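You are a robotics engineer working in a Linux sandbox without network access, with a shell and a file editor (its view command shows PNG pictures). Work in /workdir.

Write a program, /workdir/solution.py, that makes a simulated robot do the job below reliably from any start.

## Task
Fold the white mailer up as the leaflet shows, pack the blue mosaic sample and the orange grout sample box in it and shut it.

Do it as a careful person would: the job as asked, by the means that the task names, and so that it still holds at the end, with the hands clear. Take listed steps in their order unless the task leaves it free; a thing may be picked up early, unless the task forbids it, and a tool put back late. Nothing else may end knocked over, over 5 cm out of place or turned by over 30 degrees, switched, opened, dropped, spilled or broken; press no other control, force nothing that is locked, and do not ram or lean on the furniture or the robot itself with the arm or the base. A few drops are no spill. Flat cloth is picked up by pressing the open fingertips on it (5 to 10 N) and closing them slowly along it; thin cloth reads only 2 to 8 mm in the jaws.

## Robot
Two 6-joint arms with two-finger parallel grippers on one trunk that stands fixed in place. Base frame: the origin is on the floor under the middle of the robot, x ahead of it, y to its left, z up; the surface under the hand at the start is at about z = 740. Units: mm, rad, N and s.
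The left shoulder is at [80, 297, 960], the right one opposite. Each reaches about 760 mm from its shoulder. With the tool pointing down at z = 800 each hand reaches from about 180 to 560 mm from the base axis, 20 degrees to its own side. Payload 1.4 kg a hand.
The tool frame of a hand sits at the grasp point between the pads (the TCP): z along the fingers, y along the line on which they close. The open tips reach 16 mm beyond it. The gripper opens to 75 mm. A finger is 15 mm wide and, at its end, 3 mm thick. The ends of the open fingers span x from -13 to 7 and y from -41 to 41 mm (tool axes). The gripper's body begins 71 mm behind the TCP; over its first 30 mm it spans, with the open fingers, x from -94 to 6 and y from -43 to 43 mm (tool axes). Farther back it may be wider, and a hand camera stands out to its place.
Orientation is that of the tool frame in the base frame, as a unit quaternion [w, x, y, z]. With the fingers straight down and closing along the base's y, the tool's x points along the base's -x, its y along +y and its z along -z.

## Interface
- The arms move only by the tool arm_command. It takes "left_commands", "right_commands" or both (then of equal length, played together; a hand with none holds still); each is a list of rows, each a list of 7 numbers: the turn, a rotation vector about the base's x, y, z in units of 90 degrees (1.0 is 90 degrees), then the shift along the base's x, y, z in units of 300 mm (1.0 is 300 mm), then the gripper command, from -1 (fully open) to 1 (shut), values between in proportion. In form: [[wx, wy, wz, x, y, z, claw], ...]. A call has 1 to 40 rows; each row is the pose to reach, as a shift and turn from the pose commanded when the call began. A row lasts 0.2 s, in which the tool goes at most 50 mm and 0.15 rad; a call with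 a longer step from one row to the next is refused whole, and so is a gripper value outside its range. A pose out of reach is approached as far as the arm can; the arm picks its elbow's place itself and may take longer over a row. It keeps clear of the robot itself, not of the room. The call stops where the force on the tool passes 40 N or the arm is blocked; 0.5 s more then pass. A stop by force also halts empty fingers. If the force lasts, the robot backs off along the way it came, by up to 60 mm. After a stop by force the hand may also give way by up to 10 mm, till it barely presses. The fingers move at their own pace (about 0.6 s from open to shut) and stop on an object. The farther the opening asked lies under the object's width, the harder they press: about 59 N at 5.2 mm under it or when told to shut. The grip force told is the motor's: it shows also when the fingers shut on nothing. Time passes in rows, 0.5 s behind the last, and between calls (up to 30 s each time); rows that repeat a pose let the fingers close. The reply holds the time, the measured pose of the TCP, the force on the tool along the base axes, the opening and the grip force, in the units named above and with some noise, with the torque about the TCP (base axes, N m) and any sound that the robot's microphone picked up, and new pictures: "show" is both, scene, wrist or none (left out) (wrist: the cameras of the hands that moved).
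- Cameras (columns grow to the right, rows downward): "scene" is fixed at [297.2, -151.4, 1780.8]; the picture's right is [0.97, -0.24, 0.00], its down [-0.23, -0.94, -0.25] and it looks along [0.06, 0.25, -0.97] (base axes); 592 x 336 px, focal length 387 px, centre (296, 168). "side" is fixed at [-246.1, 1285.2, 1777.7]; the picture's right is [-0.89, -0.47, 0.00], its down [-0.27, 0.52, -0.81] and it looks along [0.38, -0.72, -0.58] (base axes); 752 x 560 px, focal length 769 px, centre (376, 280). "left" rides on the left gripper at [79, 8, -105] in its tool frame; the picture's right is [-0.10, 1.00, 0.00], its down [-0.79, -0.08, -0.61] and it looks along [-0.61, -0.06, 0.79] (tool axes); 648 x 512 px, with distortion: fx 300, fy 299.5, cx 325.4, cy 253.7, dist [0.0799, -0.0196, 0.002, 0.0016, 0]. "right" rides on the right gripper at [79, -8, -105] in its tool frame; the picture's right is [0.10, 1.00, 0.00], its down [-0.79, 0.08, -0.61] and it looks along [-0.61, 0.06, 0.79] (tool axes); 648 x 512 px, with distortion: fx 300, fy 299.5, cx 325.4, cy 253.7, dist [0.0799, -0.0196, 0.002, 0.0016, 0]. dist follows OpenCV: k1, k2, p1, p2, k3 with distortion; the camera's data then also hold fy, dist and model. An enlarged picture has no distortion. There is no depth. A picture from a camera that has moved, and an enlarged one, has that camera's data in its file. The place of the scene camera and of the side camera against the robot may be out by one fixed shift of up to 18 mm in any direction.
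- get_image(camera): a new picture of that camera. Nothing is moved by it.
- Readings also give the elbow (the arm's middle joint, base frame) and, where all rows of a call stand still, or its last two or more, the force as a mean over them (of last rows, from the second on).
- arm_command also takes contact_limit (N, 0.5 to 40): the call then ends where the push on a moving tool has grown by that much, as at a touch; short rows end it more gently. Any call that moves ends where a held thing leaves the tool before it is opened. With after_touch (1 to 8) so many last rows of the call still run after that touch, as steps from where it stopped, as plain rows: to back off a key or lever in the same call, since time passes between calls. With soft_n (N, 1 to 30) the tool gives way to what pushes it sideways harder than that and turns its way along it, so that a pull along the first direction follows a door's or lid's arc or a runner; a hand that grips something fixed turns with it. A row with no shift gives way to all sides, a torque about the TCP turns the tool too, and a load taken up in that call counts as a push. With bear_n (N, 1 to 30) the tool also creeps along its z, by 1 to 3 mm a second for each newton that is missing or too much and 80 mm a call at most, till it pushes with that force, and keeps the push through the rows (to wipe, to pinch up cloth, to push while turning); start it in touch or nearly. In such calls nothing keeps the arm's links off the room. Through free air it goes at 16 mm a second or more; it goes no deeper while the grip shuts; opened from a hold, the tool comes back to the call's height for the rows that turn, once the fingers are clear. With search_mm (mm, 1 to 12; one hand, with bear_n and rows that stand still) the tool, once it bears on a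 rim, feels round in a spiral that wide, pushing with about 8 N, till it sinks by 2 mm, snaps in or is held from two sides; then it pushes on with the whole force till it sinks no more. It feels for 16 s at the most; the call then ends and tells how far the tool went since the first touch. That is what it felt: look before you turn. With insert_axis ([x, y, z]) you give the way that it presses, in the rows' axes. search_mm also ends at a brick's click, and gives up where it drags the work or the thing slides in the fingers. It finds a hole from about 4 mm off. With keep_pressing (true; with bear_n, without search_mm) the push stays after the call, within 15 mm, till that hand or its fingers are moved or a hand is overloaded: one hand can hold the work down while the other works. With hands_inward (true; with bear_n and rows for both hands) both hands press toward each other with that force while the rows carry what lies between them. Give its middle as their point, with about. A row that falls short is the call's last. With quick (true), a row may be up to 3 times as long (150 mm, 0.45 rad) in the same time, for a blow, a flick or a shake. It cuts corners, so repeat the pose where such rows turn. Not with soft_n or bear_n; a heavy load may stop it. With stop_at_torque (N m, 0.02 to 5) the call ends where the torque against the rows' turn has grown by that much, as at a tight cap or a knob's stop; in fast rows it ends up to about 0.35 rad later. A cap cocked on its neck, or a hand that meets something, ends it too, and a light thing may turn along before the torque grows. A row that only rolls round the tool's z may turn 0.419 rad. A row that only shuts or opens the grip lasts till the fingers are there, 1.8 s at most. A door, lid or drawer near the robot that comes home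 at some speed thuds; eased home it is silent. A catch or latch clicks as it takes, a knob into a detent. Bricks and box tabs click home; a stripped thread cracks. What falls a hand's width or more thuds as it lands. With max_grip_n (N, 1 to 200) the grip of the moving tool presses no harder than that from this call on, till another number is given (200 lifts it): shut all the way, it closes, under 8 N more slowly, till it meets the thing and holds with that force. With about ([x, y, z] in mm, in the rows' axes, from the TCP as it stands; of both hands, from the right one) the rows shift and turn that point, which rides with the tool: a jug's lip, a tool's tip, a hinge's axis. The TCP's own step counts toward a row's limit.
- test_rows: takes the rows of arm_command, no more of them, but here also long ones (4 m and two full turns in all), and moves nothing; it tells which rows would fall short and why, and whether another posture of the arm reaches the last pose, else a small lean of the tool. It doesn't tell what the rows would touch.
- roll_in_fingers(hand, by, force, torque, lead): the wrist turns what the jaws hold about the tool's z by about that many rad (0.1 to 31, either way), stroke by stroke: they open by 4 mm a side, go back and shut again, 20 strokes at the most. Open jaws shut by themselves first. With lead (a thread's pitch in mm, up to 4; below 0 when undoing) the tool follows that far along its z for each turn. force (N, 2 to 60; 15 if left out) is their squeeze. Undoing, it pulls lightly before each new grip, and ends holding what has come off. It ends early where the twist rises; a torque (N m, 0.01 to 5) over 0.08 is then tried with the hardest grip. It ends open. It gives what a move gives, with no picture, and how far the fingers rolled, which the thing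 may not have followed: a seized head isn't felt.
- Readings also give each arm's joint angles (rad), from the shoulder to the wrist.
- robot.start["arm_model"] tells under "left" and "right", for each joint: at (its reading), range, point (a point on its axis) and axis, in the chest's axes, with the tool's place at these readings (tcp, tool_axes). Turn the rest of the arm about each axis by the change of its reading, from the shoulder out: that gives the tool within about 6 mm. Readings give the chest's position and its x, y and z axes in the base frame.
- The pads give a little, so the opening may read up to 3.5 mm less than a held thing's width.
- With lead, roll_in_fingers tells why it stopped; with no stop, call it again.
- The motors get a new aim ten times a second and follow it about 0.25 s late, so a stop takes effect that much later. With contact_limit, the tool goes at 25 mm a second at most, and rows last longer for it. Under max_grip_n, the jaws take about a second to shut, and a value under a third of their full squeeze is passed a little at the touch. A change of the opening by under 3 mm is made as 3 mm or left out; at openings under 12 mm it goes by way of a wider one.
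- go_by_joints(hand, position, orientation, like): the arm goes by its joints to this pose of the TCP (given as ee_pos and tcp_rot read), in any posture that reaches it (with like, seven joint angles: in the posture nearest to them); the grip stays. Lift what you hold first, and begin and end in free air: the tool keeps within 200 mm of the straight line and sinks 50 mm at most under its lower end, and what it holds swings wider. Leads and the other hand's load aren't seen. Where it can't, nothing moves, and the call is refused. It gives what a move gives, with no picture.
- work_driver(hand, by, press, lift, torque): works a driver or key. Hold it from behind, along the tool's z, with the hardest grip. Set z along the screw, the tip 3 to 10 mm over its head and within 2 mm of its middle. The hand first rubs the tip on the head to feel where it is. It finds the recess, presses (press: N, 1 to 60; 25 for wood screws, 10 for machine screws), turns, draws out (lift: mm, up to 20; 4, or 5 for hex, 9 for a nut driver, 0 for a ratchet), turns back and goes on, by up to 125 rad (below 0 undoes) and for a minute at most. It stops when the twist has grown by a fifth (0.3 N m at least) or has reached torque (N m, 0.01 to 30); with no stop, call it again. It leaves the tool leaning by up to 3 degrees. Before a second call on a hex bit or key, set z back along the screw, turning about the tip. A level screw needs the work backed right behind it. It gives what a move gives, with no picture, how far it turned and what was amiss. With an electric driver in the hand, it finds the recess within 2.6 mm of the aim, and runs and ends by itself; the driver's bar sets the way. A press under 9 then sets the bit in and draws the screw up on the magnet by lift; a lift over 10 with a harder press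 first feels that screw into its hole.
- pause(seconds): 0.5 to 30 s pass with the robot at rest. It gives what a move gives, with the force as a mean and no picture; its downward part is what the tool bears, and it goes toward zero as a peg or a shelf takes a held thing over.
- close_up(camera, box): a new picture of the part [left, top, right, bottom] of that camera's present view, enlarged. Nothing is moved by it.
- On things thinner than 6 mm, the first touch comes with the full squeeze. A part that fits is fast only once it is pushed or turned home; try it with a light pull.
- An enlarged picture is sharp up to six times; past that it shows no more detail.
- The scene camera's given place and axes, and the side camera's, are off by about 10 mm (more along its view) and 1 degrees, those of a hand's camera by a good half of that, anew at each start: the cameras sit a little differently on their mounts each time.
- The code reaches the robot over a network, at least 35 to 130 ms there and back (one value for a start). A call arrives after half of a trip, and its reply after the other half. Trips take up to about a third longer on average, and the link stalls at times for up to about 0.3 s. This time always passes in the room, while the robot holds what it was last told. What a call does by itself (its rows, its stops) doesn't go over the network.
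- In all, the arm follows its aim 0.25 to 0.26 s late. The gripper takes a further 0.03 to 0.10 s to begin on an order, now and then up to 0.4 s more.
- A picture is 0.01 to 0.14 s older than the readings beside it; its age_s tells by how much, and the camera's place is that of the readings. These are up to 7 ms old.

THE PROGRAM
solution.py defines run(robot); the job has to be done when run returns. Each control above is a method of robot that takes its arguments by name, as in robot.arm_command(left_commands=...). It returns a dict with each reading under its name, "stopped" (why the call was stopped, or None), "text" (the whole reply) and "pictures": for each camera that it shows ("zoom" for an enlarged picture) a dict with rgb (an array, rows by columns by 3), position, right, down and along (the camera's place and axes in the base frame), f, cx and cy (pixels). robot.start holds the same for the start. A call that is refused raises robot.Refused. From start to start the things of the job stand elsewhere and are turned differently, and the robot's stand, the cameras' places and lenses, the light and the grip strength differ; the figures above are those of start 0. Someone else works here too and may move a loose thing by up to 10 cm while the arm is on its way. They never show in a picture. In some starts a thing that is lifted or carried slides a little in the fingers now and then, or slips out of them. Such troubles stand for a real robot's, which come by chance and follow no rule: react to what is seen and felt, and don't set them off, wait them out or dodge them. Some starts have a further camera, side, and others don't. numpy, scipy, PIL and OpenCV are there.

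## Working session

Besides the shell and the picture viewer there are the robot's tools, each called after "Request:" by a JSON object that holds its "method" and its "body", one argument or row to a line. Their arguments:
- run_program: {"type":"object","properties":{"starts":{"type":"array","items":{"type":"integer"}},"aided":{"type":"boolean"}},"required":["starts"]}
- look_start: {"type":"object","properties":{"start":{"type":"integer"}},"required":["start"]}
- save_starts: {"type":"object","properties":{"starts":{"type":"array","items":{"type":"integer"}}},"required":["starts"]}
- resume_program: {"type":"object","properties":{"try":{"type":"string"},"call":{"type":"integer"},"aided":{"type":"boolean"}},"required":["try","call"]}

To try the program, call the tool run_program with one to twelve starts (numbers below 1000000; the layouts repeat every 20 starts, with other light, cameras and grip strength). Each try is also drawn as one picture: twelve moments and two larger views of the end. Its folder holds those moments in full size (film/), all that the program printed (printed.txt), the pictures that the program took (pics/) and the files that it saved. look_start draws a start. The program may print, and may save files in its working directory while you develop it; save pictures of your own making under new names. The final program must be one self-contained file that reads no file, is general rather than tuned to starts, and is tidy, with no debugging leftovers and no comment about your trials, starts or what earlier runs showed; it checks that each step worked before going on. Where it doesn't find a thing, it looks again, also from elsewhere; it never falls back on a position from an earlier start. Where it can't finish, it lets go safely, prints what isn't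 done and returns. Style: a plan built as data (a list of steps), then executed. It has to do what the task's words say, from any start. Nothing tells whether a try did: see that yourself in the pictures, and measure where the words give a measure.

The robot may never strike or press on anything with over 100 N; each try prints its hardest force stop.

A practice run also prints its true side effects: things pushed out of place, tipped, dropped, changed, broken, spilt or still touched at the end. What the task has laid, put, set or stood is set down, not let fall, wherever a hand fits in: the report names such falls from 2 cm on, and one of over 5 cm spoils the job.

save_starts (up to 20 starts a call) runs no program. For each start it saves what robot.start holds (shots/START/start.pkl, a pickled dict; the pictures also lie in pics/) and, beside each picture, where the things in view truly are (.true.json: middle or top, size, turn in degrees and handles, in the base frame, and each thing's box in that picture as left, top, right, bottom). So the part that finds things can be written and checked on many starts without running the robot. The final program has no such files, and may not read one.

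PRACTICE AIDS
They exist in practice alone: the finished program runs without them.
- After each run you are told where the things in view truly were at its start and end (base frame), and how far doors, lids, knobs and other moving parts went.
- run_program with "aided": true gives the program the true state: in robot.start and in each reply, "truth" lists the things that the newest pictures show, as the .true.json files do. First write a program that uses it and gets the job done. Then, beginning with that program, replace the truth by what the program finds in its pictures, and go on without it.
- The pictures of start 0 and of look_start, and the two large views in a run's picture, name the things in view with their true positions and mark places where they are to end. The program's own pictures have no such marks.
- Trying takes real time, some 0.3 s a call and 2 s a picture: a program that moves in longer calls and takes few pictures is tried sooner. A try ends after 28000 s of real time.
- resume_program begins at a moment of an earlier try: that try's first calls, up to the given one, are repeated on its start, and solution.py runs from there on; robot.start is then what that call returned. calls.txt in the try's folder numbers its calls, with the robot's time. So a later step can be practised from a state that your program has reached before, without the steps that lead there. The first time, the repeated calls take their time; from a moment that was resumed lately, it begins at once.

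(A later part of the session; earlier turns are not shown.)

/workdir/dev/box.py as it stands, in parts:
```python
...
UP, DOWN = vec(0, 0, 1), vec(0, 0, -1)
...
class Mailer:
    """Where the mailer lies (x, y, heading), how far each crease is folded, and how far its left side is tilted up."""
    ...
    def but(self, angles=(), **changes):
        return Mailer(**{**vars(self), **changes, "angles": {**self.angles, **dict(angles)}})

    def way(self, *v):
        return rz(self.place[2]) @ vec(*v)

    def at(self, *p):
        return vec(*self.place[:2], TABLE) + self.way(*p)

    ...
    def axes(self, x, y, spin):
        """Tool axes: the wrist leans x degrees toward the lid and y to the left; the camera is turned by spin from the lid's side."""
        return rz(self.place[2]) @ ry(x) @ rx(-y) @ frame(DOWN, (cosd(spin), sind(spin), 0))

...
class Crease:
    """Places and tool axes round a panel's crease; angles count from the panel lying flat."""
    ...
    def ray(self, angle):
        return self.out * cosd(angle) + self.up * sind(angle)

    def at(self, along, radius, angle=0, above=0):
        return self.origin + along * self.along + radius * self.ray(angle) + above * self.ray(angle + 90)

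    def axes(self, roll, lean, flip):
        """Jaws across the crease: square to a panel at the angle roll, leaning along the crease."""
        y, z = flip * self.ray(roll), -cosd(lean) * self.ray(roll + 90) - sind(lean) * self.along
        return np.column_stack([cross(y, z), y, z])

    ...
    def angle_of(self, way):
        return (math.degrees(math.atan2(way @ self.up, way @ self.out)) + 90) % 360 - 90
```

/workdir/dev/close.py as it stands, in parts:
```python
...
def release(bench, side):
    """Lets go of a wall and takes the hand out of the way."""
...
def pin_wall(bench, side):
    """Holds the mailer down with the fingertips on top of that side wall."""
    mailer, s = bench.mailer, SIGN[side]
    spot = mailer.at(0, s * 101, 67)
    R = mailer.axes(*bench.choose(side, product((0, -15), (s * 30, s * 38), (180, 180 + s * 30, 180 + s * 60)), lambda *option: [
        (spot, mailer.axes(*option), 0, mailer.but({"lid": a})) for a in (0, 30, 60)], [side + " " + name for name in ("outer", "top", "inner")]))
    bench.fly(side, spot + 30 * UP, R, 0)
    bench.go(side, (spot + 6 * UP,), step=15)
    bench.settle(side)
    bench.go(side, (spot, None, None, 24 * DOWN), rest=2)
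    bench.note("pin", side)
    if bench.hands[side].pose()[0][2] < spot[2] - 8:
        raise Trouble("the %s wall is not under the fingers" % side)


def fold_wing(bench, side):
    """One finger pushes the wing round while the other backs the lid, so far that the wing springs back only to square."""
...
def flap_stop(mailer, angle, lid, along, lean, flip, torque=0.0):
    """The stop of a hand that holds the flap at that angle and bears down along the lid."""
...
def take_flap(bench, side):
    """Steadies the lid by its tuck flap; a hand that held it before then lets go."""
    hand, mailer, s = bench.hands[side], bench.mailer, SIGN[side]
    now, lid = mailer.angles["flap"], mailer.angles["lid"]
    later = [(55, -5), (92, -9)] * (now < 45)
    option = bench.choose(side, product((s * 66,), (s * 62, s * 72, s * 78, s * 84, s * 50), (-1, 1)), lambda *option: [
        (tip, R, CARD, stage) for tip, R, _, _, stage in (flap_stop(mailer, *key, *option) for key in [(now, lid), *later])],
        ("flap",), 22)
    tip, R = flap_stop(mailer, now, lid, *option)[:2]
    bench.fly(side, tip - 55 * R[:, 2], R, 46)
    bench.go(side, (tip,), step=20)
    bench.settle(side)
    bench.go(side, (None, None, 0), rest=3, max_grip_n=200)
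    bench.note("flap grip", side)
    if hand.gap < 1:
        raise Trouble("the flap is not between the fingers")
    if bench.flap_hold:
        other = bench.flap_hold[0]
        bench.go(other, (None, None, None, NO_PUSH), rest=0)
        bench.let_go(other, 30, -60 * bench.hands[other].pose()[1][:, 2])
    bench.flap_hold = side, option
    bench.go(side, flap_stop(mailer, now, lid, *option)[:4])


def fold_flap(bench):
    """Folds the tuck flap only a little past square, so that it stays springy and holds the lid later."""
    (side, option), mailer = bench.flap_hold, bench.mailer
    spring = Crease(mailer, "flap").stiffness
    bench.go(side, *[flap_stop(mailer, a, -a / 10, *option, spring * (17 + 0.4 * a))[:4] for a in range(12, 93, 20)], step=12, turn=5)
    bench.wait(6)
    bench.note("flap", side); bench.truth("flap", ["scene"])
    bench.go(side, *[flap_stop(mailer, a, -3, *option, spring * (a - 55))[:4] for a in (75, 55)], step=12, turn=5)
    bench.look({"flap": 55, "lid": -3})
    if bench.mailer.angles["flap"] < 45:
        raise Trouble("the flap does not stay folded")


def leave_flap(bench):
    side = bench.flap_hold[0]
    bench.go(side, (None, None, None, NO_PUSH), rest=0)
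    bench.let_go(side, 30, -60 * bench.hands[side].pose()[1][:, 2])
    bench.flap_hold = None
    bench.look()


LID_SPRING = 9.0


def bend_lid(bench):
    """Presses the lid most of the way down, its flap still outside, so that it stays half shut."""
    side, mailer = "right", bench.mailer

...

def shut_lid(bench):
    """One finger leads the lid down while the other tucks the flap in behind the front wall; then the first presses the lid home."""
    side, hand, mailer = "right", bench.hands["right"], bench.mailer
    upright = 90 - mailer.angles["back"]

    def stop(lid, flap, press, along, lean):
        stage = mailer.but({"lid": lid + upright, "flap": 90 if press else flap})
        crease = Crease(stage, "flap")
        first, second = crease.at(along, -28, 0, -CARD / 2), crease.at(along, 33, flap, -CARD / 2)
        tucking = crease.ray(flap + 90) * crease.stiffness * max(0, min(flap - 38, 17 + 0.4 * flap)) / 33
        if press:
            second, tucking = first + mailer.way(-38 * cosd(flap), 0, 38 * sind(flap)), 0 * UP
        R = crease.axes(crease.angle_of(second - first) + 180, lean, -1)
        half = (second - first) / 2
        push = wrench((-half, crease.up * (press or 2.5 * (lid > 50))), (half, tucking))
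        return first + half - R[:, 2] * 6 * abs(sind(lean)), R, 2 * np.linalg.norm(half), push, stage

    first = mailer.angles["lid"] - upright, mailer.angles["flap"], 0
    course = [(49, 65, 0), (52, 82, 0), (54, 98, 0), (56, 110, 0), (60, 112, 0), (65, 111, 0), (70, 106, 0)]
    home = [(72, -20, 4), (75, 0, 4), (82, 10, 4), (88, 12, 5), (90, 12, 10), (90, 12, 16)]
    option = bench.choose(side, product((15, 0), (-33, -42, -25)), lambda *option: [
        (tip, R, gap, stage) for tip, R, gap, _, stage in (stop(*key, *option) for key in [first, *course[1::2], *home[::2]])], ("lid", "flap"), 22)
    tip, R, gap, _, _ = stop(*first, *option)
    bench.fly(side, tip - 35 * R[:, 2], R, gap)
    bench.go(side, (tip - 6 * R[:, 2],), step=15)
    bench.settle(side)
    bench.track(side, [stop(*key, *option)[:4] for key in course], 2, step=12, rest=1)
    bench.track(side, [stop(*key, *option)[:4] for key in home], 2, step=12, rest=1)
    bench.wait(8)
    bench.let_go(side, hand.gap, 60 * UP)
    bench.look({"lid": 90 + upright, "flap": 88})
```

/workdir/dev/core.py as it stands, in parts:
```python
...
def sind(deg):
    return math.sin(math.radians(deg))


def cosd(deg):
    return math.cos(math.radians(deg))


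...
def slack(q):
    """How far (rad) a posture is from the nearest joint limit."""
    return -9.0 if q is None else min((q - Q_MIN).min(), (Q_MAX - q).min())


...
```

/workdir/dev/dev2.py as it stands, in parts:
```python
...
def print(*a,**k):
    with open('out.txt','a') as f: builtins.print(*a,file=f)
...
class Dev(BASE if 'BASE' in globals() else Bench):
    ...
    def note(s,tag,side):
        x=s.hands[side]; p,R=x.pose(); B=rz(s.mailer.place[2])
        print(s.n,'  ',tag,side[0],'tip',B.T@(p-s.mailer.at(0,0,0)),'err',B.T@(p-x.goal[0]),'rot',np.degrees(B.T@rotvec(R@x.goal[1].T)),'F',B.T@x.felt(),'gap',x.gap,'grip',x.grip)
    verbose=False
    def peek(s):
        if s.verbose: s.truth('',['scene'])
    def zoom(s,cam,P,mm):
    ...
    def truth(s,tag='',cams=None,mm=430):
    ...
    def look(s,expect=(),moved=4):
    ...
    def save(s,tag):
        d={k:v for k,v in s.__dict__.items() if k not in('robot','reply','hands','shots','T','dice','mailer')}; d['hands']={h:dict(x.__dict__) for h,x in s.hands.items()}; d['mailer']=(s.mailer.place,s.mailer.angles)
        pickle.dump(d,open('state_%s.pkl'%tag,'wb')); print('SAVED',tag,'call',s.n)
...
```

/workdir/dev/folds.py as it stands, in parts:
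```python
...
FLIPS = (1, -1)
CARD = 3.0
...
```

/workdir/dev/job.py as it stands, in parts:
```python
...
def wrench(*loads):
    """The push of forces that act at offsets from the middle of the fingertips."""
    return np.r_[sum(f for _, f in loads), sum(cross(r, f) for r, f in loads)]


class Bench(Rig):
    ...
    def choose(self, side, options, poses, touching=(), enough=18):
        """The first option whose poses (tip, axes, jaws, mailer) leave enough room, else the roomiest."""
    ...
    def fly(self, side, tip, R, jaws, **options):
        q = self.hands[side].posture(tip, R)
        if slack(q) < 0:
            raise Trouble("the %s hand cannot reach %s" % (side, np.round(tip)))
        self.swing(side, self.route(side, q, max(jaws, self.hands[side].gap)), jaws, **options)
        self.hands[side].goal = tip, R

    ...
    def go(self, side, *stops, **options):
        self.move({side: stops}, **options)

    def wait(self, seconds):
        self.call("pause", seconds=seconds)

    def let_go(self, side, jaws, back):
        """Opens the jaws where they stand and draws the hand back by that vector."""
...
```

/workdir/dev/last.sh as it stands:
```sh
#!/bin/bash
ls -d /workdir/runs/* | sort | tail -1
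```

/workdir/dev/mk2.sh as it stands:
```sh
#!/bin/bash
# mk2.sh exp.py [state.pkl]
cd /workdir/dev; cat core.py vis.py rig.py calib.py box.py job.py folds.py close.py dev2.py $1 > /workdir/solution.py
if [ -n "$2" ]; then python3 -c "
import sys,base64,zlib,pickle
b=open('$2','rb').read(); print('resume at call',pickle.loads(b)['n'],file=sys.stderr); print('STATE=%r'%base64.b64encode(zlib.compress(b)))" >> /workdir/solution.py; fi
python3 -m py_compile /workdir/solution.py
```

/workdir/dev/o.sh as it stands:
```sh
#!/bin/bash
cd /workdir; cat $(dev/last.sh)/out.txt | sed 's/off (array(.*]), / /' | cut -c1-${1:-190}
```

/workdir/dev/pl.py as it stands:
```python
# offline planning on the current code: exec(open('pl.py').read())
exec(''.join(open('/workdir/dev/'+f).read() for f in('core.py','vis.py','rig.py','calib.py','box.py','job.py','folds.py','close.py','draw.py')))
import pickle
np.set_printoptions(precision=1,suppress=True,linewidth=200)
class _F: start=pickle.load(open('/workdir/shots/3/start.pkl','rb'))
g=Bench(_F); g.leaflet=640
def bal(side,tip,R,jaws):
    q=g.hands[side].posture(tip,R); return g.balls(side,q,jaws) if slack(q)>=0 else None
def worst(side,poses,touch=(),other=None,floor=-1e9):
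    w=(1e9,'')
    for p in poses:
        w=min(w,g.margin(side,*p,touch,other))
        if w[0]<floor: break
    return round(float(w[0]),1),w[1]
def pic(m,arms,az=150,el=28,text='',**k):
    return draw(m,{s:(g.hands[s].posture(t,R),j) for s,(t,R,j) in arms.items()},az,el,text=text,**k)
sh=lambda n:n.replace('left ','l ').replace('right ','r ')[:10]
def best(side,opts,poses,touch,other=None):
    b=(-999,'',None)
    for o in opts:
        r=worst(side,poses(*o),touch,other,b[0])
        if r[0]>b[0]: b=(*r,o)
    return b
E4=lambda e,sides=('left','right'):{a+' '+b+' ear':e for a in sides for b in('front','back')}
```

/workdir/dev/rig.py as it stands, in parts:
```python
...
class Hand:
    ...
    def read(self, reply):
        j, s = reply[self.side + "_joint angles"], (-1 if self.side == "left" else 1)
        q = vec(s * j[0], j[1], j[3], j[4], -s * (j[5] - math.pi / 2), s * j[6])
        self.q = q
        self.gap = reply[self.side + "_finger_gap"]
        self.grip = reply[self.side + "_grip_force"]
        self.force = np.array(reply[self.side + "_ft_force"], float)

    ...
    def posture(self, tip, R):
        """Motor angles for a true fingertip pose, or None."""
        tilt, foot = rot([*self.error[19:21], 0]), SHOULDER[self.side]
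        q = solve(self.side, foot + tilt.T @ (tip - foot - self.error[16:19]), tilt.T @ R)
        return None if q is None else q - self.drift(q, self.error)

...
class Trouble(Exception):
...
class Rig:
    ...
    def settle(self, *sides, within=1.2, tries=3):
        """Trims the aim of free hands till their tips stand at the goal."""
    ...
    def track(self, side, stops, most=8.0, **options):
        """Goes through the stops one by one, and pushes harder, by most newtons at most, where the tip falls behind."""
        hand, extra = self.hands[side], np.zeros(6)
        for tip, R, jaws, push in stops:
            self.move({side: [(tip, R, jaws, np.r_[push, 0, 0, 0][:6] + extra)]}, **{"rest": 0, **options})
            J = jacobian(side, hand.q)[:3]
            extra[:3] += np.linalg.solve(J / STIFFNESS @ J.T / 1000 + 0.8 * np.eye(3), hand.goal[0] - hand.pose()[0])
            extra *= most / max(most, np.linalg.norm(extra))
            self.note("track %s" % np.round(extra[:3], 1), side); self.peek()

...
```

```bash
cd /workdir/dev
python3 - <<'E'
s=open('close.py').read()
b=s.index('LID_SPRING')
s=s[:b]+'''def shut_lid(bench):
    """One finger tucks the flap in behind the front wall while the other leads the lid down and then presses it home."""
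    side, hand, mailer = "right", bench.hands["right"], bench.mailer
    upright = 90 - mailer.angles["back"]

    def stop(lid, flap, press, along, lean):
        stage = mailer.but({"lid": lid + upright, "flap": 90 if press else flap})
        crease = Crease(stage, "flap")
        first, second = crease.at(along, -28, 0, -CARD / 2), crease.at(along, 36, flap, -CARD / 2)
        tucking = crease.ray(flap + 90) * crease.stiffness * max(0, min(flap - 45, 17 + 0.4 * flap)) / 36
        share = np.interp(lid, (19, 38), (0, 1))
        first = share * first + (1 - share) * (second + mailer.way(62, 0, 0))
        if press:
            second, tucking = first + mailer.way(-40 * cosd(flap), 0, 40 * sind(flap)), 0 * UP
        R, half = crease.axes(crease.angle_of(second - first) + 180, lean, -1), (second - first) / 2
        push = wrench((-half, crease.up * (press or 1.5 * share)), (half, tucking))
        return first + half + 6 * abs(sind(lean)) * crease.ray(crease.angle_of(half) - 90), R, 2 * np.linalg.norm(half), push, stage

    first = mailer.angles["lid"] - upright, mailer.angles["flap"], 0
    course = [(5, 62, 0), (10, 76, 0), (19, 90, 0), (25, 98, 0), (31, 104, 0), (38, 109, 0), (46, 113, 0), (53, 114, 0), (58, 114, 0), (63, 114, 0), (68, 108, 0)]
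    home = [(71, -20, 3), (75, 0, 3), (82, 10, 4), (88, 12, 5), (90, 12, 10), (90, 12, 16)]
    option = bench.choose(side, product((0, -20), (-45, -52, -38)), lambda *option: [
        (tip, R, gap, stage) for tip, R, gap, _, stage in (stop(*key, *option) for key in [first, *course[::2], *home[::2]])], ("lid", "flap"), 22)
    tip, R, gap, _, _ = stop(*first, *option)
    bench.fly(side, tip + 35 * UP, R, gap)
    bench.go(side, (tip + 8 * UP,), step=15)
    bench.settle(side)
    bench.track(side, [stop(*key, *option)[:4] for key in course], 3.5, step=12, rest=1)
    bench.save("p")
    bench.track(side, [stop(*key, *option)[:4] for key in home], 2, step=12, rest=1)
    bench.wait(8)
    bench.let_go(side, hand.gap, 60 * UP)
    bench.look({"lid": 90 + upright, "flap": 88})
'''
open('close.py','w').write(s)
E
cat > x1.py <<'E'
def exp(g):
    g.verbose=True
    pin_wall(g,'left'); shut_lid(g); release(g,'left'); g.look(); g.wait(10); g.look(); g.save('q')
E
./mk2.sh x1.py ../runs/069_start3/state_n.pkl; python3 dry2.py -v 3 | grep -E "choose|!!|Trouble|Error|track" | sed 's/err.*gap/gap/' | cut -c1-80
```

```text
   choose left 23 ('left wing', (0, 30, 210))
   choose right 14 ('right wing', (-20, -52))
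592    track [-0. -0. -0.] r tip [ 52.3 -20.  208.3] gap 62.000000000000014 grip
593    track [-0. -0. -0.] r tip [ 38.3 -20.  195.4] gap 62.000000000000014 grip
594    track [-0. -0. -0.] r tip [ 20.7 -20.  176.2] gap 62.000000000000014 grip
595    track [-0. -0. -0.] r tip [  9.6 -20.  162.3] gap 56.415680174747656 grip
596    track [-0.1 -0.1 -0. ] r tip [ -1.  -20.  151.5] gap 49.5149526300252 gri
597    track [-0.1 -0.1 -0. ] r tip [-13.9 -20.  141.6] gap 40.13924792300545 gr
598    track [-0.1 -0.1 -0. ] r tip [-22.9 -20.  129.4] gap 38.40939034802155 gr
599    track [-0.1 -0.1 -0. ] r tip [-29.9 -20.  118.1] gap 37.970382804501874 g
600    track [-0.1 -0.1 -0. ] r tip [-34.2 -20.  109.6] gap 37.970382804501746 g
601    track [-0.1 -0.1 -0. ] r tip [-37.8 -20.  100.9] gap 37.970382804501824 g
602    track [-0.1 -0.1 -0. ] r tip [-42.2 -20.   92.1] gap 40.564949980783425 g
603    track [-0. -0. -0.] r tip [-46.1 -20.   94.8] gap 40.00000000000002 grip 
604    track [-0. -0. -0.] r tip [-47.7 -20.   95.6] gap 40.00000000000002 grip 
605    track [-0. -0. -0.] r tip [-49.1 -20.   87.5] gap 39.999999999999986 grip
606    track [-0. -0.  0.] r tip [-49.8 -20.   78.2] gap 39.99999999999998 grip 
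607    track [-0.  -0.1  0. ] r tip [-49.9 -20.   74.8] gap 39.99999999999998 gr
608    track [-0.1 -0.1  0. ] r tip [-49.9 -20.   74.8] gap 39.99999999999998 grresume at call 586
```

Request:
{"method": "resume_program", "body": {
  "try": "069_start3",
  "call": 586,
  "aided": true
}}

```text
start 3: the program ran to its end; ended at 748 s after 63 calls; force stops 0; side effects: none; picture: runs/071_start3/film.png
truly, at the start (base frame, mm): white mailer middle [397.0, 145.0, 741.0], turned -91.0 degrees; blue mosaic sample middle [439.0, -185.0, 760.0], turned -83.0 degrees; white mailer inside top [401.0, 145.0, 743.0], turned -91.0 degrees; orange grout sample box middle [528.0, -176.0, 761.0], turned -88.0 degrees; white mailer front wall middle [302.0, 147.0, 741.0], turned to 0.0 degrees (shut 90.0, open 0.0); white mailer left front ear middle [305.0, 275.0, 741.0], turned to -0.0 degrees (shut 90.0, open 0.0); white mailer left outer wall middle [400.0, 280.0, 741.0], turned to 0.0 degrees (shut 90.0, open 0.0); white mailer left wall top middle [400.0, 314.0, 741.0], turned to 0.0 degrees (shut 90.0, open 0.0); white mailer back wall middle [493.0, 143.0, 741.0], turned to -0.0 degrees (shut 90.0, open 0.0); white mailer left back ear middle [494.0, 271.0, 741.0], turned to 0.0 degrees (shut 90.0, open 0.0); white mailer right front ear middle [300.0, 18.0, 741.0], turned to -0.0 degrees (shut 90.0, open 0.0); white mailer left inner wall middle [401.0, 349.0, 741.0], turned to 0.0 degrees (shut 90.0, open 0.0); white mailer right outer wall middle [394.0, 10.0, 741.0], turned to 0.0 degrees (shut 90.0, open 0.0); blue work shorts middle [514.0, -368.0, 772.0], its own corners (two of the hem, then the upper outer ends) [[554.0, -320.0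, 741.0], [444.0, -340.0, 741.0], [427.0, -317.0, 766.0], [557.0, -277.0, 745.0]], the middle of its top edge [429.0, -360.0, 785.0], 20% lying open; white mailer right wall top middle [393.0, -25.0, 741.0], turned to 0.0 degrees (shut 90.0, open 0.0); white mailer right back ear middle [489.0, 14.0, 741.0], turned to 0.0 degrees (shut 90.0, open 0.0)
truly, at the end (base frame, mm): white mailer middle [364.0, 94.0, 741.0], turned -77.0 degrees; blue mosaic sample middle [361.0, 128.0, 751.0], turned -166.0 degrees; orange grout sample box middle [374.0, 58.0, 752.0], turned -167.0 degrees; white mailer tuck flap middle [297.0, 79.0, 871.0], turned to 41.2 degrees (shut 90.0, open 0.0); white mailer lid middle [375.0, 96.0, 839.0], turned to 55.0 degrees (shut 90.0, open 0.0); white mailer left lid wing middle [341.0, 181.0, 821.0], turned to 95.5 degrees (shut 90.0, open 0.0); white mailer right lid wing middle [381.0, 5.0, 821.0], turned to 94.6 degrees (shut 90.0, open 0.0); white mailer left wall top middle [342.0, 192.0, 805.0], turned to 87.9 degrees (shut 90.0, open 0.0); white mailer right wall top middle [386.0, -4.0, 805.0], turned to 80.7 degrees (shut 90.0, open 0.0); white mailer front wall middle [302.0, 80.0, 773.0], turned to 90.8 degrees (shut 90.0, open 0.0); white mailer left outer wall middle [341.0, 195.0, 773.0], turned to 89.6 degrees (shut 90.0, open 0.0); white mailer left inner wall middle [343.0, 188.0, 774.0], turned to 91.4 degrees (shut 90.0, open 0.0); white mailer right inner wall middle [385.0, 0.0, 775.0], turned to 98.6 degrees (shut 90.0, open 0.0); white mailer left front ear middle [308.0, 184.0, 771.0], turned to 89.6 degrees (shut 90.0, open 0.0); white mailer right outer wall middle [387.0, -7.0, 773.0], turned to 89.6 degrees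 (shut 90.0, open 0.0); white mailer right back ear middle [420.0, 4.0, 771.0], turned to 89.6 degrees (shut 90.0, open 0.0)
truly, parts that move: white mailer front wall turns from 90 (shut) to 0 (open) degrees: 0 at the start, 0 to 91.2 on the way, 90.8 at the end; white mailer left front ear turns from 90 (shut) to 0 (open) degrees: -0 at the start, -0 to 90 on the way, 89.6 at the end; white mailer left outer wall turns from 90 (shut) to 0 (open) degrees: 0 at the start, 0 to 90.4 on the way, 89.6 at the end; white mailer left wall top turns from 90 (shut) to 0 (open) degrees: 0 at the start, 0 to 87.9 on the way, 87.9 at the end; white mailer back wall turns from 90 (shut) to 0 (open) degrees: -0 at the start, -0 to 91.2 on the way, 91 at the end; white mailer left back ear turns from 90 (shut) to 0 (open) degrees: 0 at the start, 0 to 90 on the way, 90 at the end; white mailer right front ear turns from 90 (shut) to 0 (open) degrees: -0 at the start, -0 to 89.6 on the way, 89.6 at the end; white mailer left inner wall turns from 90 (shut) to 0 (open) degrees: 0 at the start, 0 to 91.4 on the way, 91.4 at the end
```

```bash
cd /workdir; cat > dev/oc.sh <<'E'
#!/bin/bash
/workdir/dev/o.sh 200 | sed 's/[LR]I=[0-9.]*//g; s/[LR]O=[0-9.]*//g; s/[LR]T=[0-9.]*//g; s/[LR][BF]E=[0-9.]*//g; s/  */ /g; s/t=0//' | grep -v "sample"
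E
chmod +x dev/oc.sh; dev/oc.sh
```

```text
resume off 0.000
 choose left 23 ('left wing', (0, 30, 210))
591 pin l tip [ -1.4 107. 63.1] err [-1.4 6. -3.9] rot [2.4 0.3 0.1] F [ 0.1 -1.4 -25. ] gap 0.0 grip 45.3
 choose right 14 ('right wing', (-20, -52))
597 track [-0. -0.3 0.4] r tip [ 51.9 -19.2 206.1] err [-0.2 0.8 -2.1] rot [-0.6 -0.2 -0.3] F [-0.6 -0.1 -1.2] gap 61.6 grip 0.0
598  box [365.6 98.7 14.2] 741.0, 0) B=91.0 Fl=54.5 F=89.5 LW=95.6 L=8.3 RW=94.7
599 track [-0.8 -0.4 0.3] r tip [ 44.1 -21. 197.3] err [ 5.9 -1. 2. ] rot [-0.3 -1.4 -0.7] F [-0.5 0.4 -3.2] gap 61.6 grip 0.0
600  box [365.6 98.7 14.2] 741.0, 0) B=91.2 Fl=59.3 F=89.5 LW=95.6 L=14.3 RW=94.7
601 track [-2.6 -0.7 1.8] r tip [ 32.2 -26.3 169.3] err [11.5 -6.3 -6.9] rot [-2. -2.6 -1.4] F [-0.6 0.2 -2.6] gap 61.4 grip 0.0
602  box [365.6 98.7 14.2] 741.0, 0) B=91.2 Fl=51.2 F=89.5 LW=95.5 L=31.8 RW=94.6
603 track [-2.9 -0.3 1.9] r tip [ 19.8 -26.4 157.4] err [10.3 -6.4 -4.8] rot [-1.7 -2.4 -1.2] F [-1.4 1. -1.2] gap 56.3 grip 0.0
604  box [365.6 98.7 14.2] 741.0, 0) B=91.2 Fl=51.2 F=89.5 LW=95.5 L=39.2 RW=94.6
605 track [-3.1 -0.2 1.6] r tip [ 11.4 -25.3 150. ] err [12.5 -5.3 -1.4] rot [-1.2 -2.7 -1.3] F [-0.3 1.6 -2.9] gap 49.3 grip 0.1
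606  box [365.6 98.7 14.2] 741.0, 0) B=91.2 Fl=51.1 F=89.5 LW=95.5 L=43.9 RW=94.6
607 track [-3.3 -0.2 1.2] r tip [ 1.6 -23.9 145.5] err [15.5 -3.9 3.9] rot [-1. -3.3 -1.1] F [ 0.5 2.2 -3.1] gap 40.2 grip 0.1
608  box [365.6 98.7 14.2] 741.0, 0) B=91.2 Fl=51.1 LW=95.5 L=48.4 RW=94.6
609 track [-3.4 -0.6 0.6] r tip [ -3.8 -21.7 141. ] err [19.2 -1.7 11.7] rot [ 0.3 -4.4 -1.6] F [ 0.8 1.8 -3.3] gap 37.1 grip 0.0
610  box [365.6 98.7 14.2] 741.0, 0) Fl=51.1 F=89.5 LW=95.5 L=52.5 RW=94.6
611 track [-3.5 -0.3 -0.4] r tip [-12. -21.6 133.9] err [18. -1.6 15.9] rot [ 0.3 -4.8 -2.2] F [-0.4 0. -1.4] gap 37.1 grip 0.1
612  box [365.6 98.7 14.2] 741.0, 0) Fl=51.1 F=89.5 LW=95.5 L=59.3 RW=94.6
613 track [-3.4 -0.2 -0.8] r tip [-19.6 -21.7 122.4] err [14.7 -1.7 12.8] rot [ 0.5 -3.8 -1.6] F [ 1.3 2.3 -3.6] gap 37.0 grip 0.1
614  box [365.6 98.7 14.2] 741.0, 0) Fl=51.1 F=89.5 LW=95.5 L=66.9 RW=94.6
615 track [-3.4 -0.4 -0.8] r tip [-25.6 -21.1 111. ] err [12.3 -1.1 10.2] rot [ 0.1 -3.1 -1.8] F [ 1.2 1. -2.4] gap 37.1 grip 0.0
616  box [365.6 98.7 14.2] 741.0, 0) Fl=51.1 F=89.5 LW=95.5 L=73.8 RW=94.6
617 track [-3.4 -0.5 -0.8] r tip [-29.1 -21.3 103.5] err [13.2 -1.3 11.4] rot [ 0.4 -3.5 -2. ] F [-1.6 -0.6 -1.1] gap 40.0 grip 0.0
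618  box [365.6 98.7 14.2] 741.0, 0) Fl=51.0 F=89.5 LW=95.5 L=79.4 RW=94.6
SAVED p call 618
619 track [1. 0.3 1.6] r tip [-60.1 -24.7 81.4] err [-13.9 -4.7 -13.4] rot [-1.6 3.4 -0.1] F [-1.7 -2.4 1.3] gap 40.2 grip 0.3
620  box [365.6 98.7 14.2] 741.0, 0) Fl=50.9 F=89.5 LW=95.5 L=80.0 RW=94.6
621 track [1. 0.3 1.7] r tip [-48.8 -21.1 93.8] err [-1. -1.1 -1.8] rot [-0.8 0.5 -0.2] F [-0.3 -1.3 1.3] gap 40.2 grip 0.4
622  box [365.6 98.7 14.2] 741.0, 0) Fl=50.9 F=89.5 LW=95.5 L=75.2 RW=94.6
623 track [ 0.3 -0.1 2. ] r tip [-44.4 -19.8 86.4] err [ 4.8 0.2 -1. ] rot [-0.7 -0.8 -0.7] F [-0.9 -1.9 0.9] gap 40.2 grip 0.0
624  box [365.6 98.7 14.2] 741.0, 0) Fl=50.9 F=89.5 LW=95.5 L=81.0 RW=94.6
625 track [-0.1 -0.1 1.6] r tip [-46.4 -19.5 80.6] err [3.5 0.5 2.5] rot [-0.1 -1.2 -0.1] F [-1. -1.9 -0.7] gap 40.0 grip 0.0
626  box [365.6 98.7 14.2] 741.0, 0) Fl=48.3 F=89.5 LW=95.5 L=85.9 RW=94.6
627 track [-0.8 -0.1 0.8] r tip [-43.6 -19.4 79. ] err [6.5 0.6 4.2] rot [-0.1 -2.1 -0.2] F [-1.5 -0.6 -6.9] gap 40.0 grip 0.1
628  box [365.6 98.7 14.2] 741.0, 0) Fl=41.9 F=89.8 LW=95.5 L=86.5 RW=94.6
629 track [-1.5 -0.1 0.2] r tip [-43.8 -19.3 78.6] err [6.2 0.7 3.8] rot [-0.1 -1.8 -0.2] F [ -3.3 -1.7 -12.7] gap 39.8 grip 0.1
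630  box [365.6 98.7 14.2] 741.0, 0) Fl=37.4 F=89.9 LW=95.5 L=86.8 RW=94.6
635  look box [365.6 98.7 14.2] 741.0, 0) Fl=41.2 F=91.1 LW=95.5 L=55.0 RW=94.6
642  look box [365.6 98.7 14.2] 741.0, 0) Fl=41.2 F=90.8 LW=95.5 L=55.0 RW=94.6
647  look box [365.6 98.7 14.2] 741.0, 0) Fl=41.2 F=90.8 LW=95.5 L=55.0 RW=94.6
SAVED q call 649
```

```bash
cd /workdir/dev
python3 - <<'E'
s=open('close.py').read()
a=s.index('def fold_flap'); b=s.index('def leave_flap')
s=s[:a]+'''def fold_flap(bench):
    """Turns the tuck flap square in the jaws; then the upper finger folds it on, but leaves it springy enough to hold the lid later."""
    (side, option), mailer = bench.flap_hold, bench.mailer
    spring = Crease(mailer, "flap").stiffness
    bench.go(side, *[flap_stop(mailer, a, -3, *option, spring * (17 + 0.4 * a))[:4] for a in range(20, 81, 20)], step=12, turn=5)
    _, R, _, _, stage = flap_stop(mailer, 80, -3, *option)
    crease = Crease(stage, "flap")

    def stop(angle, gap, torque):
        half = crease.ray(170) * gap / 2
        tip = crease.at(option[0], 31, angle, -CARD / 2) + 5 * crease.ray(80) + half
        return tip, R, gap, wrench((-half - 5 * crease.ray(80), -crease.out * torque / (31 * sind(angle))))

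    bench.track(side, [stop(a, gap, spring * (17 + 0.4 * a)) for a, gap in ((83, 14), (88, 26), (96, 38), (106, 44), (116, 44), (118, 44))], 3, rest=1)
    bench.wait(6)
    bench.note("flap", side); bench.truth("flap", ["scene"])
    bench.go(side, *[stop(a, 44, spring * (a - 70)) for a in (100, 85, 70)], step=12)
    bench.go(side, flap_stop(mailer, 70, -2, *option)[:2])
    bench.settle(side)
    bench.go(side, (None, None, 0), rest=3)
    bench.go(side, flap_stop(mailer, 70, -2, *option)[:4])
    bench.look({"flap": 70, "lid": -2})
    if bench.mailer.angles["flap"] < 62:
        raise Trouble("the flap does not stay folded")


'''+s[b:]
s=s.replace("later = [(55, -5), (92, -9)] * (now < 45)","later = [(40, -3), (84, -3)] * (now < 45)")
s=s.replace("spot = mailer.at(0, s * 101, 67)","spot = mailer.at(0, s * 100, 67)").replace("24 * DOWN), rest=2)","mailer.way(0, -2 * s, -20)), rest=2)")
s=s.replace('''        share = np.interp(lid, (19, 38), (0, 1))
''','''        share = np.interp(lid, (19, 38), (0, 1))
        drag = (4 * (17 + 0.4 * lid) - np.linalg.norm(tucking) * (36 + 124 * cosd(flap))) / (124 * sind(flap))
        tucking = tucking + (1 - share) * drag * crease.ray(flap)
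''').replace("min(flap - 45, 17","min(flap - 58, 17")
s=s.replace("course = [(5, 62, 0), (10, 76, 0), (19, 90, 0), (25, 98, 0)","course = [(6, 75, 0), (12, 83, 0), (19, 92, 0), (25, 99, 0)")
open('close.py','w').write(s)
E
cat > x1.py <<'E'
def exp(g):
    g.verbose=True; take_flap(g,'right'); fold_flap(g); g.save('l')
    g.verbose=False; fold_wing(g,'left'); g.save('m')
    take_flap(g,'left'); fold_wing(g,'right'); leave_flap(g); g.save('n')
    g.verbose=True; pin_wall(g,'left'); shut_lid(g); release(g,'left'); g.look(); g.wait(10); g.look(); g.save('q')
E
sed -i 's/self.note("track %s" % np.round(extra\[:3\], 1), side); self.peek()/self.peek("track %s" % np.round(extra[:3], 1), side)/' rig.py
python3 - <<'E'
s=open('/workdir/dev/dev2.py').read()
s=s.replace("""    def peek(s):
        if s.verbose: s.truth('',['scene'])""","""    def peek(s,tag,side):
        if s.verbose: s.note(tag,side); s.truth('',['scene'])""")
open('/workdir/dev/dev2.py','w').write(s)
E
./mk2.sh x1.py ../runs/068_start3/state_k.pkl; python3 dry2.py -v 3 | grep -E "choose|!!|Trouble|Error|track" | sed 's/err.*gap/gap/' | cut -c1-80 | head -14
```

```text
   choose right 29 ('reach', (-66, -62, -1))
499    track [-0. -0. -0.] r tip [ 35.8 -66.  189.9] gap 14 grip 12
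500    track [-0. -0. -0.] r tip [ 33.8 -66.  181.4] gap 26 grip 12
501    track [-0. -0. -0.] r tip [ 32.1 -66.  171.2] gap 38 grip 12
502    track [-0. -0. -0.] r tip [ 31.8 -66.  162.9] gap 44 grip 12
503    track [-0. -0. -0.] r tip [ 33.2 -66.  157.7] gap 44 grip 12
504    track [-0. -0. -0.] r tip [ 33.6 -66.  156.7] gap 44 grip 12
   choose left 22 ('flap', (55, 0))
   choose left 28 ('reach', (66, 62, -1))
   choose right 20 ('reach', (55, 0))
   choose left 22 ('left wing', (0, 30, 210))
   choose right 20 ('right wing', (0, -52))
555    track [-0. -0. -0.] r tip [ 47.5   0.  199.7] gap 62.000000000000014 grip
556    track [-0. -0. -0.] r tip [ 34.    0.  188.9] gap 62.000000000000014 gripresume at call 493
/workdir/solution.py:1365: RuntimeWarning: divide by zero encountered in scalar divide
  drag = (4 * (17 + 0.4 * lid) - np.linalg.norm(tucking) * (36 + 124 * cosd(flap))) / (124 * sind(flap))
/workdir/solution.py:1366: RuntimeWarning: invalid value encountered in scalar multiply
  tucking = tucking + (1 - share) * drag * crease.ray(flap)
```

```bash
cd /workdir/dev; sed -i 's|/ (124 \* sind(flap))$|/ (124 * sind(max(flap, 30)))|' close.py; ./mk2.sh x1.py ../runs/068_start3/state_k.pkl
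```

```text
resume at call 493
```

Request:
{"method": "resume_program", "body": {
  "try": "068_start3",
  "call": 493,
  "aided": true
}}

```text
start 3: the program ran to its end; ended at 623 s after 33 calls; force stops 0; side effects: none; picture: runs/072_start3/film.png
truly, at the start (base frame, mm): white mailer middle [397.0, 145.0, 741.0], turned -91.0 degrees; blue mosaic sample middle [439.0, -185.0, 760.0], turned -83.0 degrees; white mailer inside top [401.0, 145.0, 743.0], turned -91.0 degrees; orange grout sample box middle [528.0, -176.0, 761.0], turned -88.0 degrees; white mailer front wall middle [302.0, 147.0, 741.0], turned to 0.0 degrees (shut 90.0, open 0.0); white mailer left front ear middle [305.0, 275.0, 741.0], turned to -0.0 degrees (shut 90.0, open 0.0); white mailer left outer wall middle [400.0, 280.0, 741.0], turned to 0.0 degrees (shut 90.0, open 0.0); white mailer left wall top middle [400.0, 314.0, 741.0], turned to 0.0 degrees (shut 90.0, open 0.0); white mailer back wall middle [493.0, 143.0, 741.0], turned to -0.0 degrees (shut 90.0, open 0.0); white mailer left back ear middle [494.0, 271.0, 741.0], turned to 0.0 degrees (shut 90.0, open 0.0); white mailer right front ear middle [300.0, 18.0, 741.0], turned to -0.0 degrees (shut 90.0, open 0.0); white mailer left inner wall middle [401.0, 349.0, 741.0], turned to 0.0 degrees (shut 90.0, open 0.0); white mailer right outer wall middle [394.0, 10.0, 741.0], turned to 0.0 degrees (shut 90.0, open 0.0); blue work shorts middle [514.0, -368.0, 772.0], its own corners (two of the hem, then the upper outer ends) [[554.0, -320.0, 741.0], [444.0, -340.0, 741.0], [427.0, -317.0, 766.0], [557.0, -277.0, 745.0]], the middle of its top edge [429.0, -360.0, 785.0], 20% lying open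; white mailer right wall top middle [393.0, -25.0, 741.0], turned to 0.0 degrees (shut 90.0, open 0.0); white mailer right back ear middle [489.0, 14.0, 741.0], turned to 0.0 degrees (shut 90.0, open 0.0)
truly, at the end (base frame, mm): white mailer middle [370.0, 93.0, 741.0], turned -75.0 degrees; blue mosaic sample middle [364.0, 127.0, 751.0], turned -164.0 degrees; white mailer inside top [374.0, 94.0, 743.0], turned -75.0 degrees; orange grout sample box middle [380.0, 58.0, 752.0], turned -164.0 degrees; white mailer right lid wing middle [465.0, 0.0, 868.0], turned to 1.1 degrees (shut 90.0, open 0.0); white mailer right wall top middle [397.0, -3.0, 805.0], turned to 80.7 degrees (shut 90.0, open 0.0); white mailer lid middle [435.0, 111.0, 867.0], turned to -1.2 degrees (shut 90.0, open 0.0); white mailer tuck flap middle [416.0, 106.0, 947.0], turned to 53.6 degrees (shut 90.0, open 0.0); white mailer right inner wall middle [396.0, 0.0, 775.0], turned to 98.6 degrees (shut 90.0, open 0.0); white mailer right outer wall middle [397.0, -7.0, 773.0], turned to 89.6 degrees (shut 90.0, open 0.0); white mailer back wall middle [432.0, 110.0, 773.0], turned to 89.1 degrees (shut 90.0, open 0.0); white mailer front wall middle [308.0, 76.0, 773.0], turned to 89.4 degrees (shut 90.0, open 0.0); white mailer left wall top middle [343.0, 190.0, 805.0], turned to 88.0 degrees (shut 90.0, open 0.0); white mailer left lid wing middle [404.0, 222.0, 868.0], turned to 0.1 degrees (shut 90.0, open 0.0); white mailer left inner wall middle [344.0, 186.0, 774.0], turned to 91.4 degrees (shut 90.0, open 0.0); white mailer left outer wall middle [342.0, 193.0, 773.0], turned to 89.6 degrees (shut 90.0, open 0.0)
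truly, parts that move: white mailer front wall turns from 90 (shut) to 0 (open) degrees: 0 at the start, 0 to 89.4 on the way, 89.4 at the end; white mailer left front ear turns from 90 (shut) to 0 (open) degrees: -0 at the start, -0 to -0 on the way, -0 at the end; white mailer left outer wall turns from 90 (shut) to 0 (open) degrees: 0 at the start, 0 to 89.6 on the way, 89.6 at the end; white mailer left wall top turns from 90 (shut) to 0 (open) degrees: 0 at the start, 0 to 88 on the way, 88 at the end; white mailer back wall turns from 90 (shut) to 0 (open) degrees: -0 at the start, -0 to 89.4 on the way, 89.1 at the end; white mailer left back ear turns from 90 (shut) to 0 (open) degrees: 0 at the start, 0 to 0 on the way, 0 at the end; white mailer right front ear turns from 90 (shut) to 0 (open) degrees: -0 at the start, -0 to 89.6 on the way, 89.6 at the end; white mailer left inner wall turns from 90 (shut) to 0 (open) degrees: 0 at the start, 0 to 91.4 on the way, 91.4 at the end
```

```bash
cd /workdir; dev/oc.sh
```

```text
resume off 0.001
 choose right 29 ('reach', (-66, -62, -1))
499 flap grip r tip [ 66.1 -65.7 224.9] err [-0.5 0.3 0.5] rot [-0.1 0.5 -0.4] F [-0.6 -0.2 0.5] gap 1.9 grip 58.2
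502 track [ 0.8 0.8 -0.2] r tip [ 33.1 -65.7 189.1] err [-2.7 0.3 -0.7] rot [-0. 0.2 0.1] F [-2.7 -2. -5.7] gap 14.6 grip 3.0
503  box [366.6 98.7 14.2] 741.0, 0) B=88.8 Fl=81.6 F=89.4 
504 track [ 0.9 1.1 -0.5] r tip [ 34.3 -66.5 183.8] err [ 0.4 -0.5 2.5] rot [ 0.2 -0.7 -0.1] F [ 0.9 1.1 -7.1] gap 26.1 grip 3.6
505  box [366.6 98.7 14.2] 742.0, 0) B=88.9 Fl=81.1 F=89.4 
506 track [ 1.4 1.6 -1. ] r tip [ 31.7 -66.1 174.5] err [-0.4 -0.1 3.3] rot [ 0.2 -0.9 -0.4] F [-0.3 0.5 -7.7] gap 38.6 grip 3.5
507  box [366.6 98.7 14.2] 741.0, 0) B=88.9 Fl=91.6 F=89.4 
508 track [ 1. 1. -0.2] r tip [ 31. -65.6 157. ] err [-0.9 0.4 -5.8] rot [-0.5 0.7 -0.3] F [-2.3 -1.7 -7.2] gap 44.2 grip 3.0
509  box [366.6 98.7 14.2] 742.0, 0) B=88.9 Fl=123.6 F=89.4 L=2.1 
510 track [-0.4 -1.2 2.7] r tip [ 12.5 -70.8 88.3] err [-20.7 -4.8 -69.3] rot [-3.8 14.5 -0.3] F [-2.2 -2.8 -0.2] gap 43.5 grip 0.0
511  box [367.6 98.8 15.2] 741.0, 0) B=89.0 Fl=71.5 F=89.4 
512 track [-0.5 -1.1 2.7] r tip [ 15.3 -70.7 97.4] err [-18.3 -4.7 -59.2] rot [-3.1 13.4 -0.4] F [-3. -3.6 2.2] gap 43.5 grip 0.0
513  box [367.6 98.8 15.2] 741.0, 0) B=89.1 Fl=70.4 F=89.4 
514 flap r tip [ 16. -71.5 98.2] err [-17.5 -5.5 -58.4] rot [-3. 13.2 -0.5] F [-2.7 -3.1 1.9] gap 43.5 grip 0.0
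515  flap box [367.6 98.8 15.2] 741.0, 0) B=89.1 Fl=70.4 F=89.4 
524  look box [371.6 97.9 16.2] 741.0, 0) B=89.1 Fl=53.6 F=89.4 
Traceback (most recent call last):
 File "solution.py", line 1492, in run
 try: exp(g)
 ~~~^^^
 File "solution.py", line 1495, in exp
 g.verbose=True; take_flap(g,'right'); fold_flap(g); g.save('l')
 ~~~~~~~~~^^^
 File "solution.py", line 1343, in fold_flap
 raise Trouble("the flap does not stay folded")
<run_path>.Trouble: the flap does not stay folded
```

```bash
cd /workdir/dev
cat > /tmp/t.py <<'E'
exec(open('/workdir/dev/pl.py').read())
base={'front':89,'back':89,**E4(90),**{s+' '+n:90 for s in('left','right') for n in('outer','top','inner')}}
out=[]
for place in product((366,410,450),(60,130,200,260),(-30,-15,0,15,30,45)):
  m=Mailer(place,base)
  for side,s in(('right',-1),('left',1)):
    def reach(lean,flip,angs):
        return min(100*min(slack(q),3.38-q[2],q[2]-.6) if q is not None else -200 for q in (g.hands[side].posture(*flap_stop(m,a,-5,s*66,s*lean,flip)[:2]) for a in angs))
    for tag,angs in (('all',(0,40,80,100,116)),('2nd',(50,80,100,116))):
        b=max((reach(l,f,angs),l,f) for l in (35,50,62,72,80,88) for f in FLIPS)
        if b[0]>10:
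            r=best(side,[(l,f) for l in (35,50,62,72,80,88) for f in FLIPS if reach(l,f,angs)>8],lambda lean,flip:[(t,R,CARD,st) for t,R,_,_,st in [flap_stop(m,a,-5,s*66,s*lean,flip) for a in angs]],('flap',))
            if r[0]>10: print(place,side,tag,r)
E
python3 /tmp/t.py
```

```text
(366, 130, 15) right all (10.6, 'reach', (88, -1))
(366, 130, 15) right 2nd (10.6, 'reach', (88, -1))
(366, 200, 15) right all (16.6, 'right wing', (88, -1))
(366, 200, 15) right 2nd (16.6, 'right wing', (88, -1))
(366, 200, 30) right 2nd (14.2, 'reach', (80, -1))
(366, 260, -15) right all (11.6, 'reach', (88, -1))
(366, 260, -15) right 2nd (11.6, 'reach', (88, -1))
(366, 260, 0) right all (15.6, 'reach', (88, -1))
(366, 260, 0) right 2nd (15.6, 'reach', (88, -1))
(366, 260, 15) right all (16.6, 'right wing', (88, -1))
(366, 260, 15) right 2nd (22.7, 'reach', (80, -1))
(366, 260, 30) right 2nd (26.4, 'right wing', (80, -1))
(410, 130, 15) right all (10.8, 'reach', (88, -1))
(410, 130, 15) right 2nd (15.5, 'reach', (88, -1))
(410, 200, 0) right all (16.0, 'reach', (88, -1))
(410, 200, 0) right 2nd (16.0, 'reach', (88, -1))
(410, 200, 15) right all (16.6, 'right wing', (88, -1))
(410, 200, 15) right 2nd (18.6, 'reach', (80, -1))
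(410, 200, 30) right 2nd (16.2, 'reach', (80, -1))
(410, 260, -30) right all (14.5, 'reach', (88, -1))
(410, 260, -30) right 2nd (14.5, 'reach', (88, -1))
(410, 260, -15) right all (15.0, 'reach', (88, -1))
(410, 260, -15) right 2nd (15.0, 'reach', (88, -1))
(410, 260, 0) right all (19.2, 'reach', (80, -1))
(410, 260, 0) right 2nd (19.2, 'reach', (80, -1))
(410, 260, 15) right 2nd (23.7, 'reach', (80, -1))
(410, 260, 30) right 2nd (21.4, 'reach', (62, -1))
(450, 130, 0) right all (16.7, 'right wing', (88, -1))
(450, 130, 0) right 2nd (16.7, 'right wing', (88, -1))
(450, 130, 15) right 2nd (12.3, 'reach', (80, -1))
(450, 200, -15) right all (15.2, 'reach', (88, -1))
(450, 200, -15) right 2nd (15.2, 'reach', (88, -1))
(450, 200, 0) right all (16.6, 'reach', (80, -1))
(450, 200, 0) right 2nd (16.6, 'reach', (80, -1))
(450, 200, 15) right 2nd (26.5, 'right wing', (80, -1))
(450, 200, 30) right 2nd (14.5, 'reach', (62, -1))
(450, 260, -30) right all (14.5, 'reach', (88, -1))
(450, 260, -30) right 2nd (14.5, 'reach', (88, -1))
(450, 260, -15) right all (16.7, 'reach', (80, -1))
(450, 260, -15) right 2nd (16.7, 'reach', (80, -1))
(450, 260, 0) right all (17.4, 'reach', (80, -1))
(450, 260, 0) right 2nd (21.4, 'reach', (72, -1))
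(450, 260, 15) right 2nd (28.0, 'reach', (72, -1))
```

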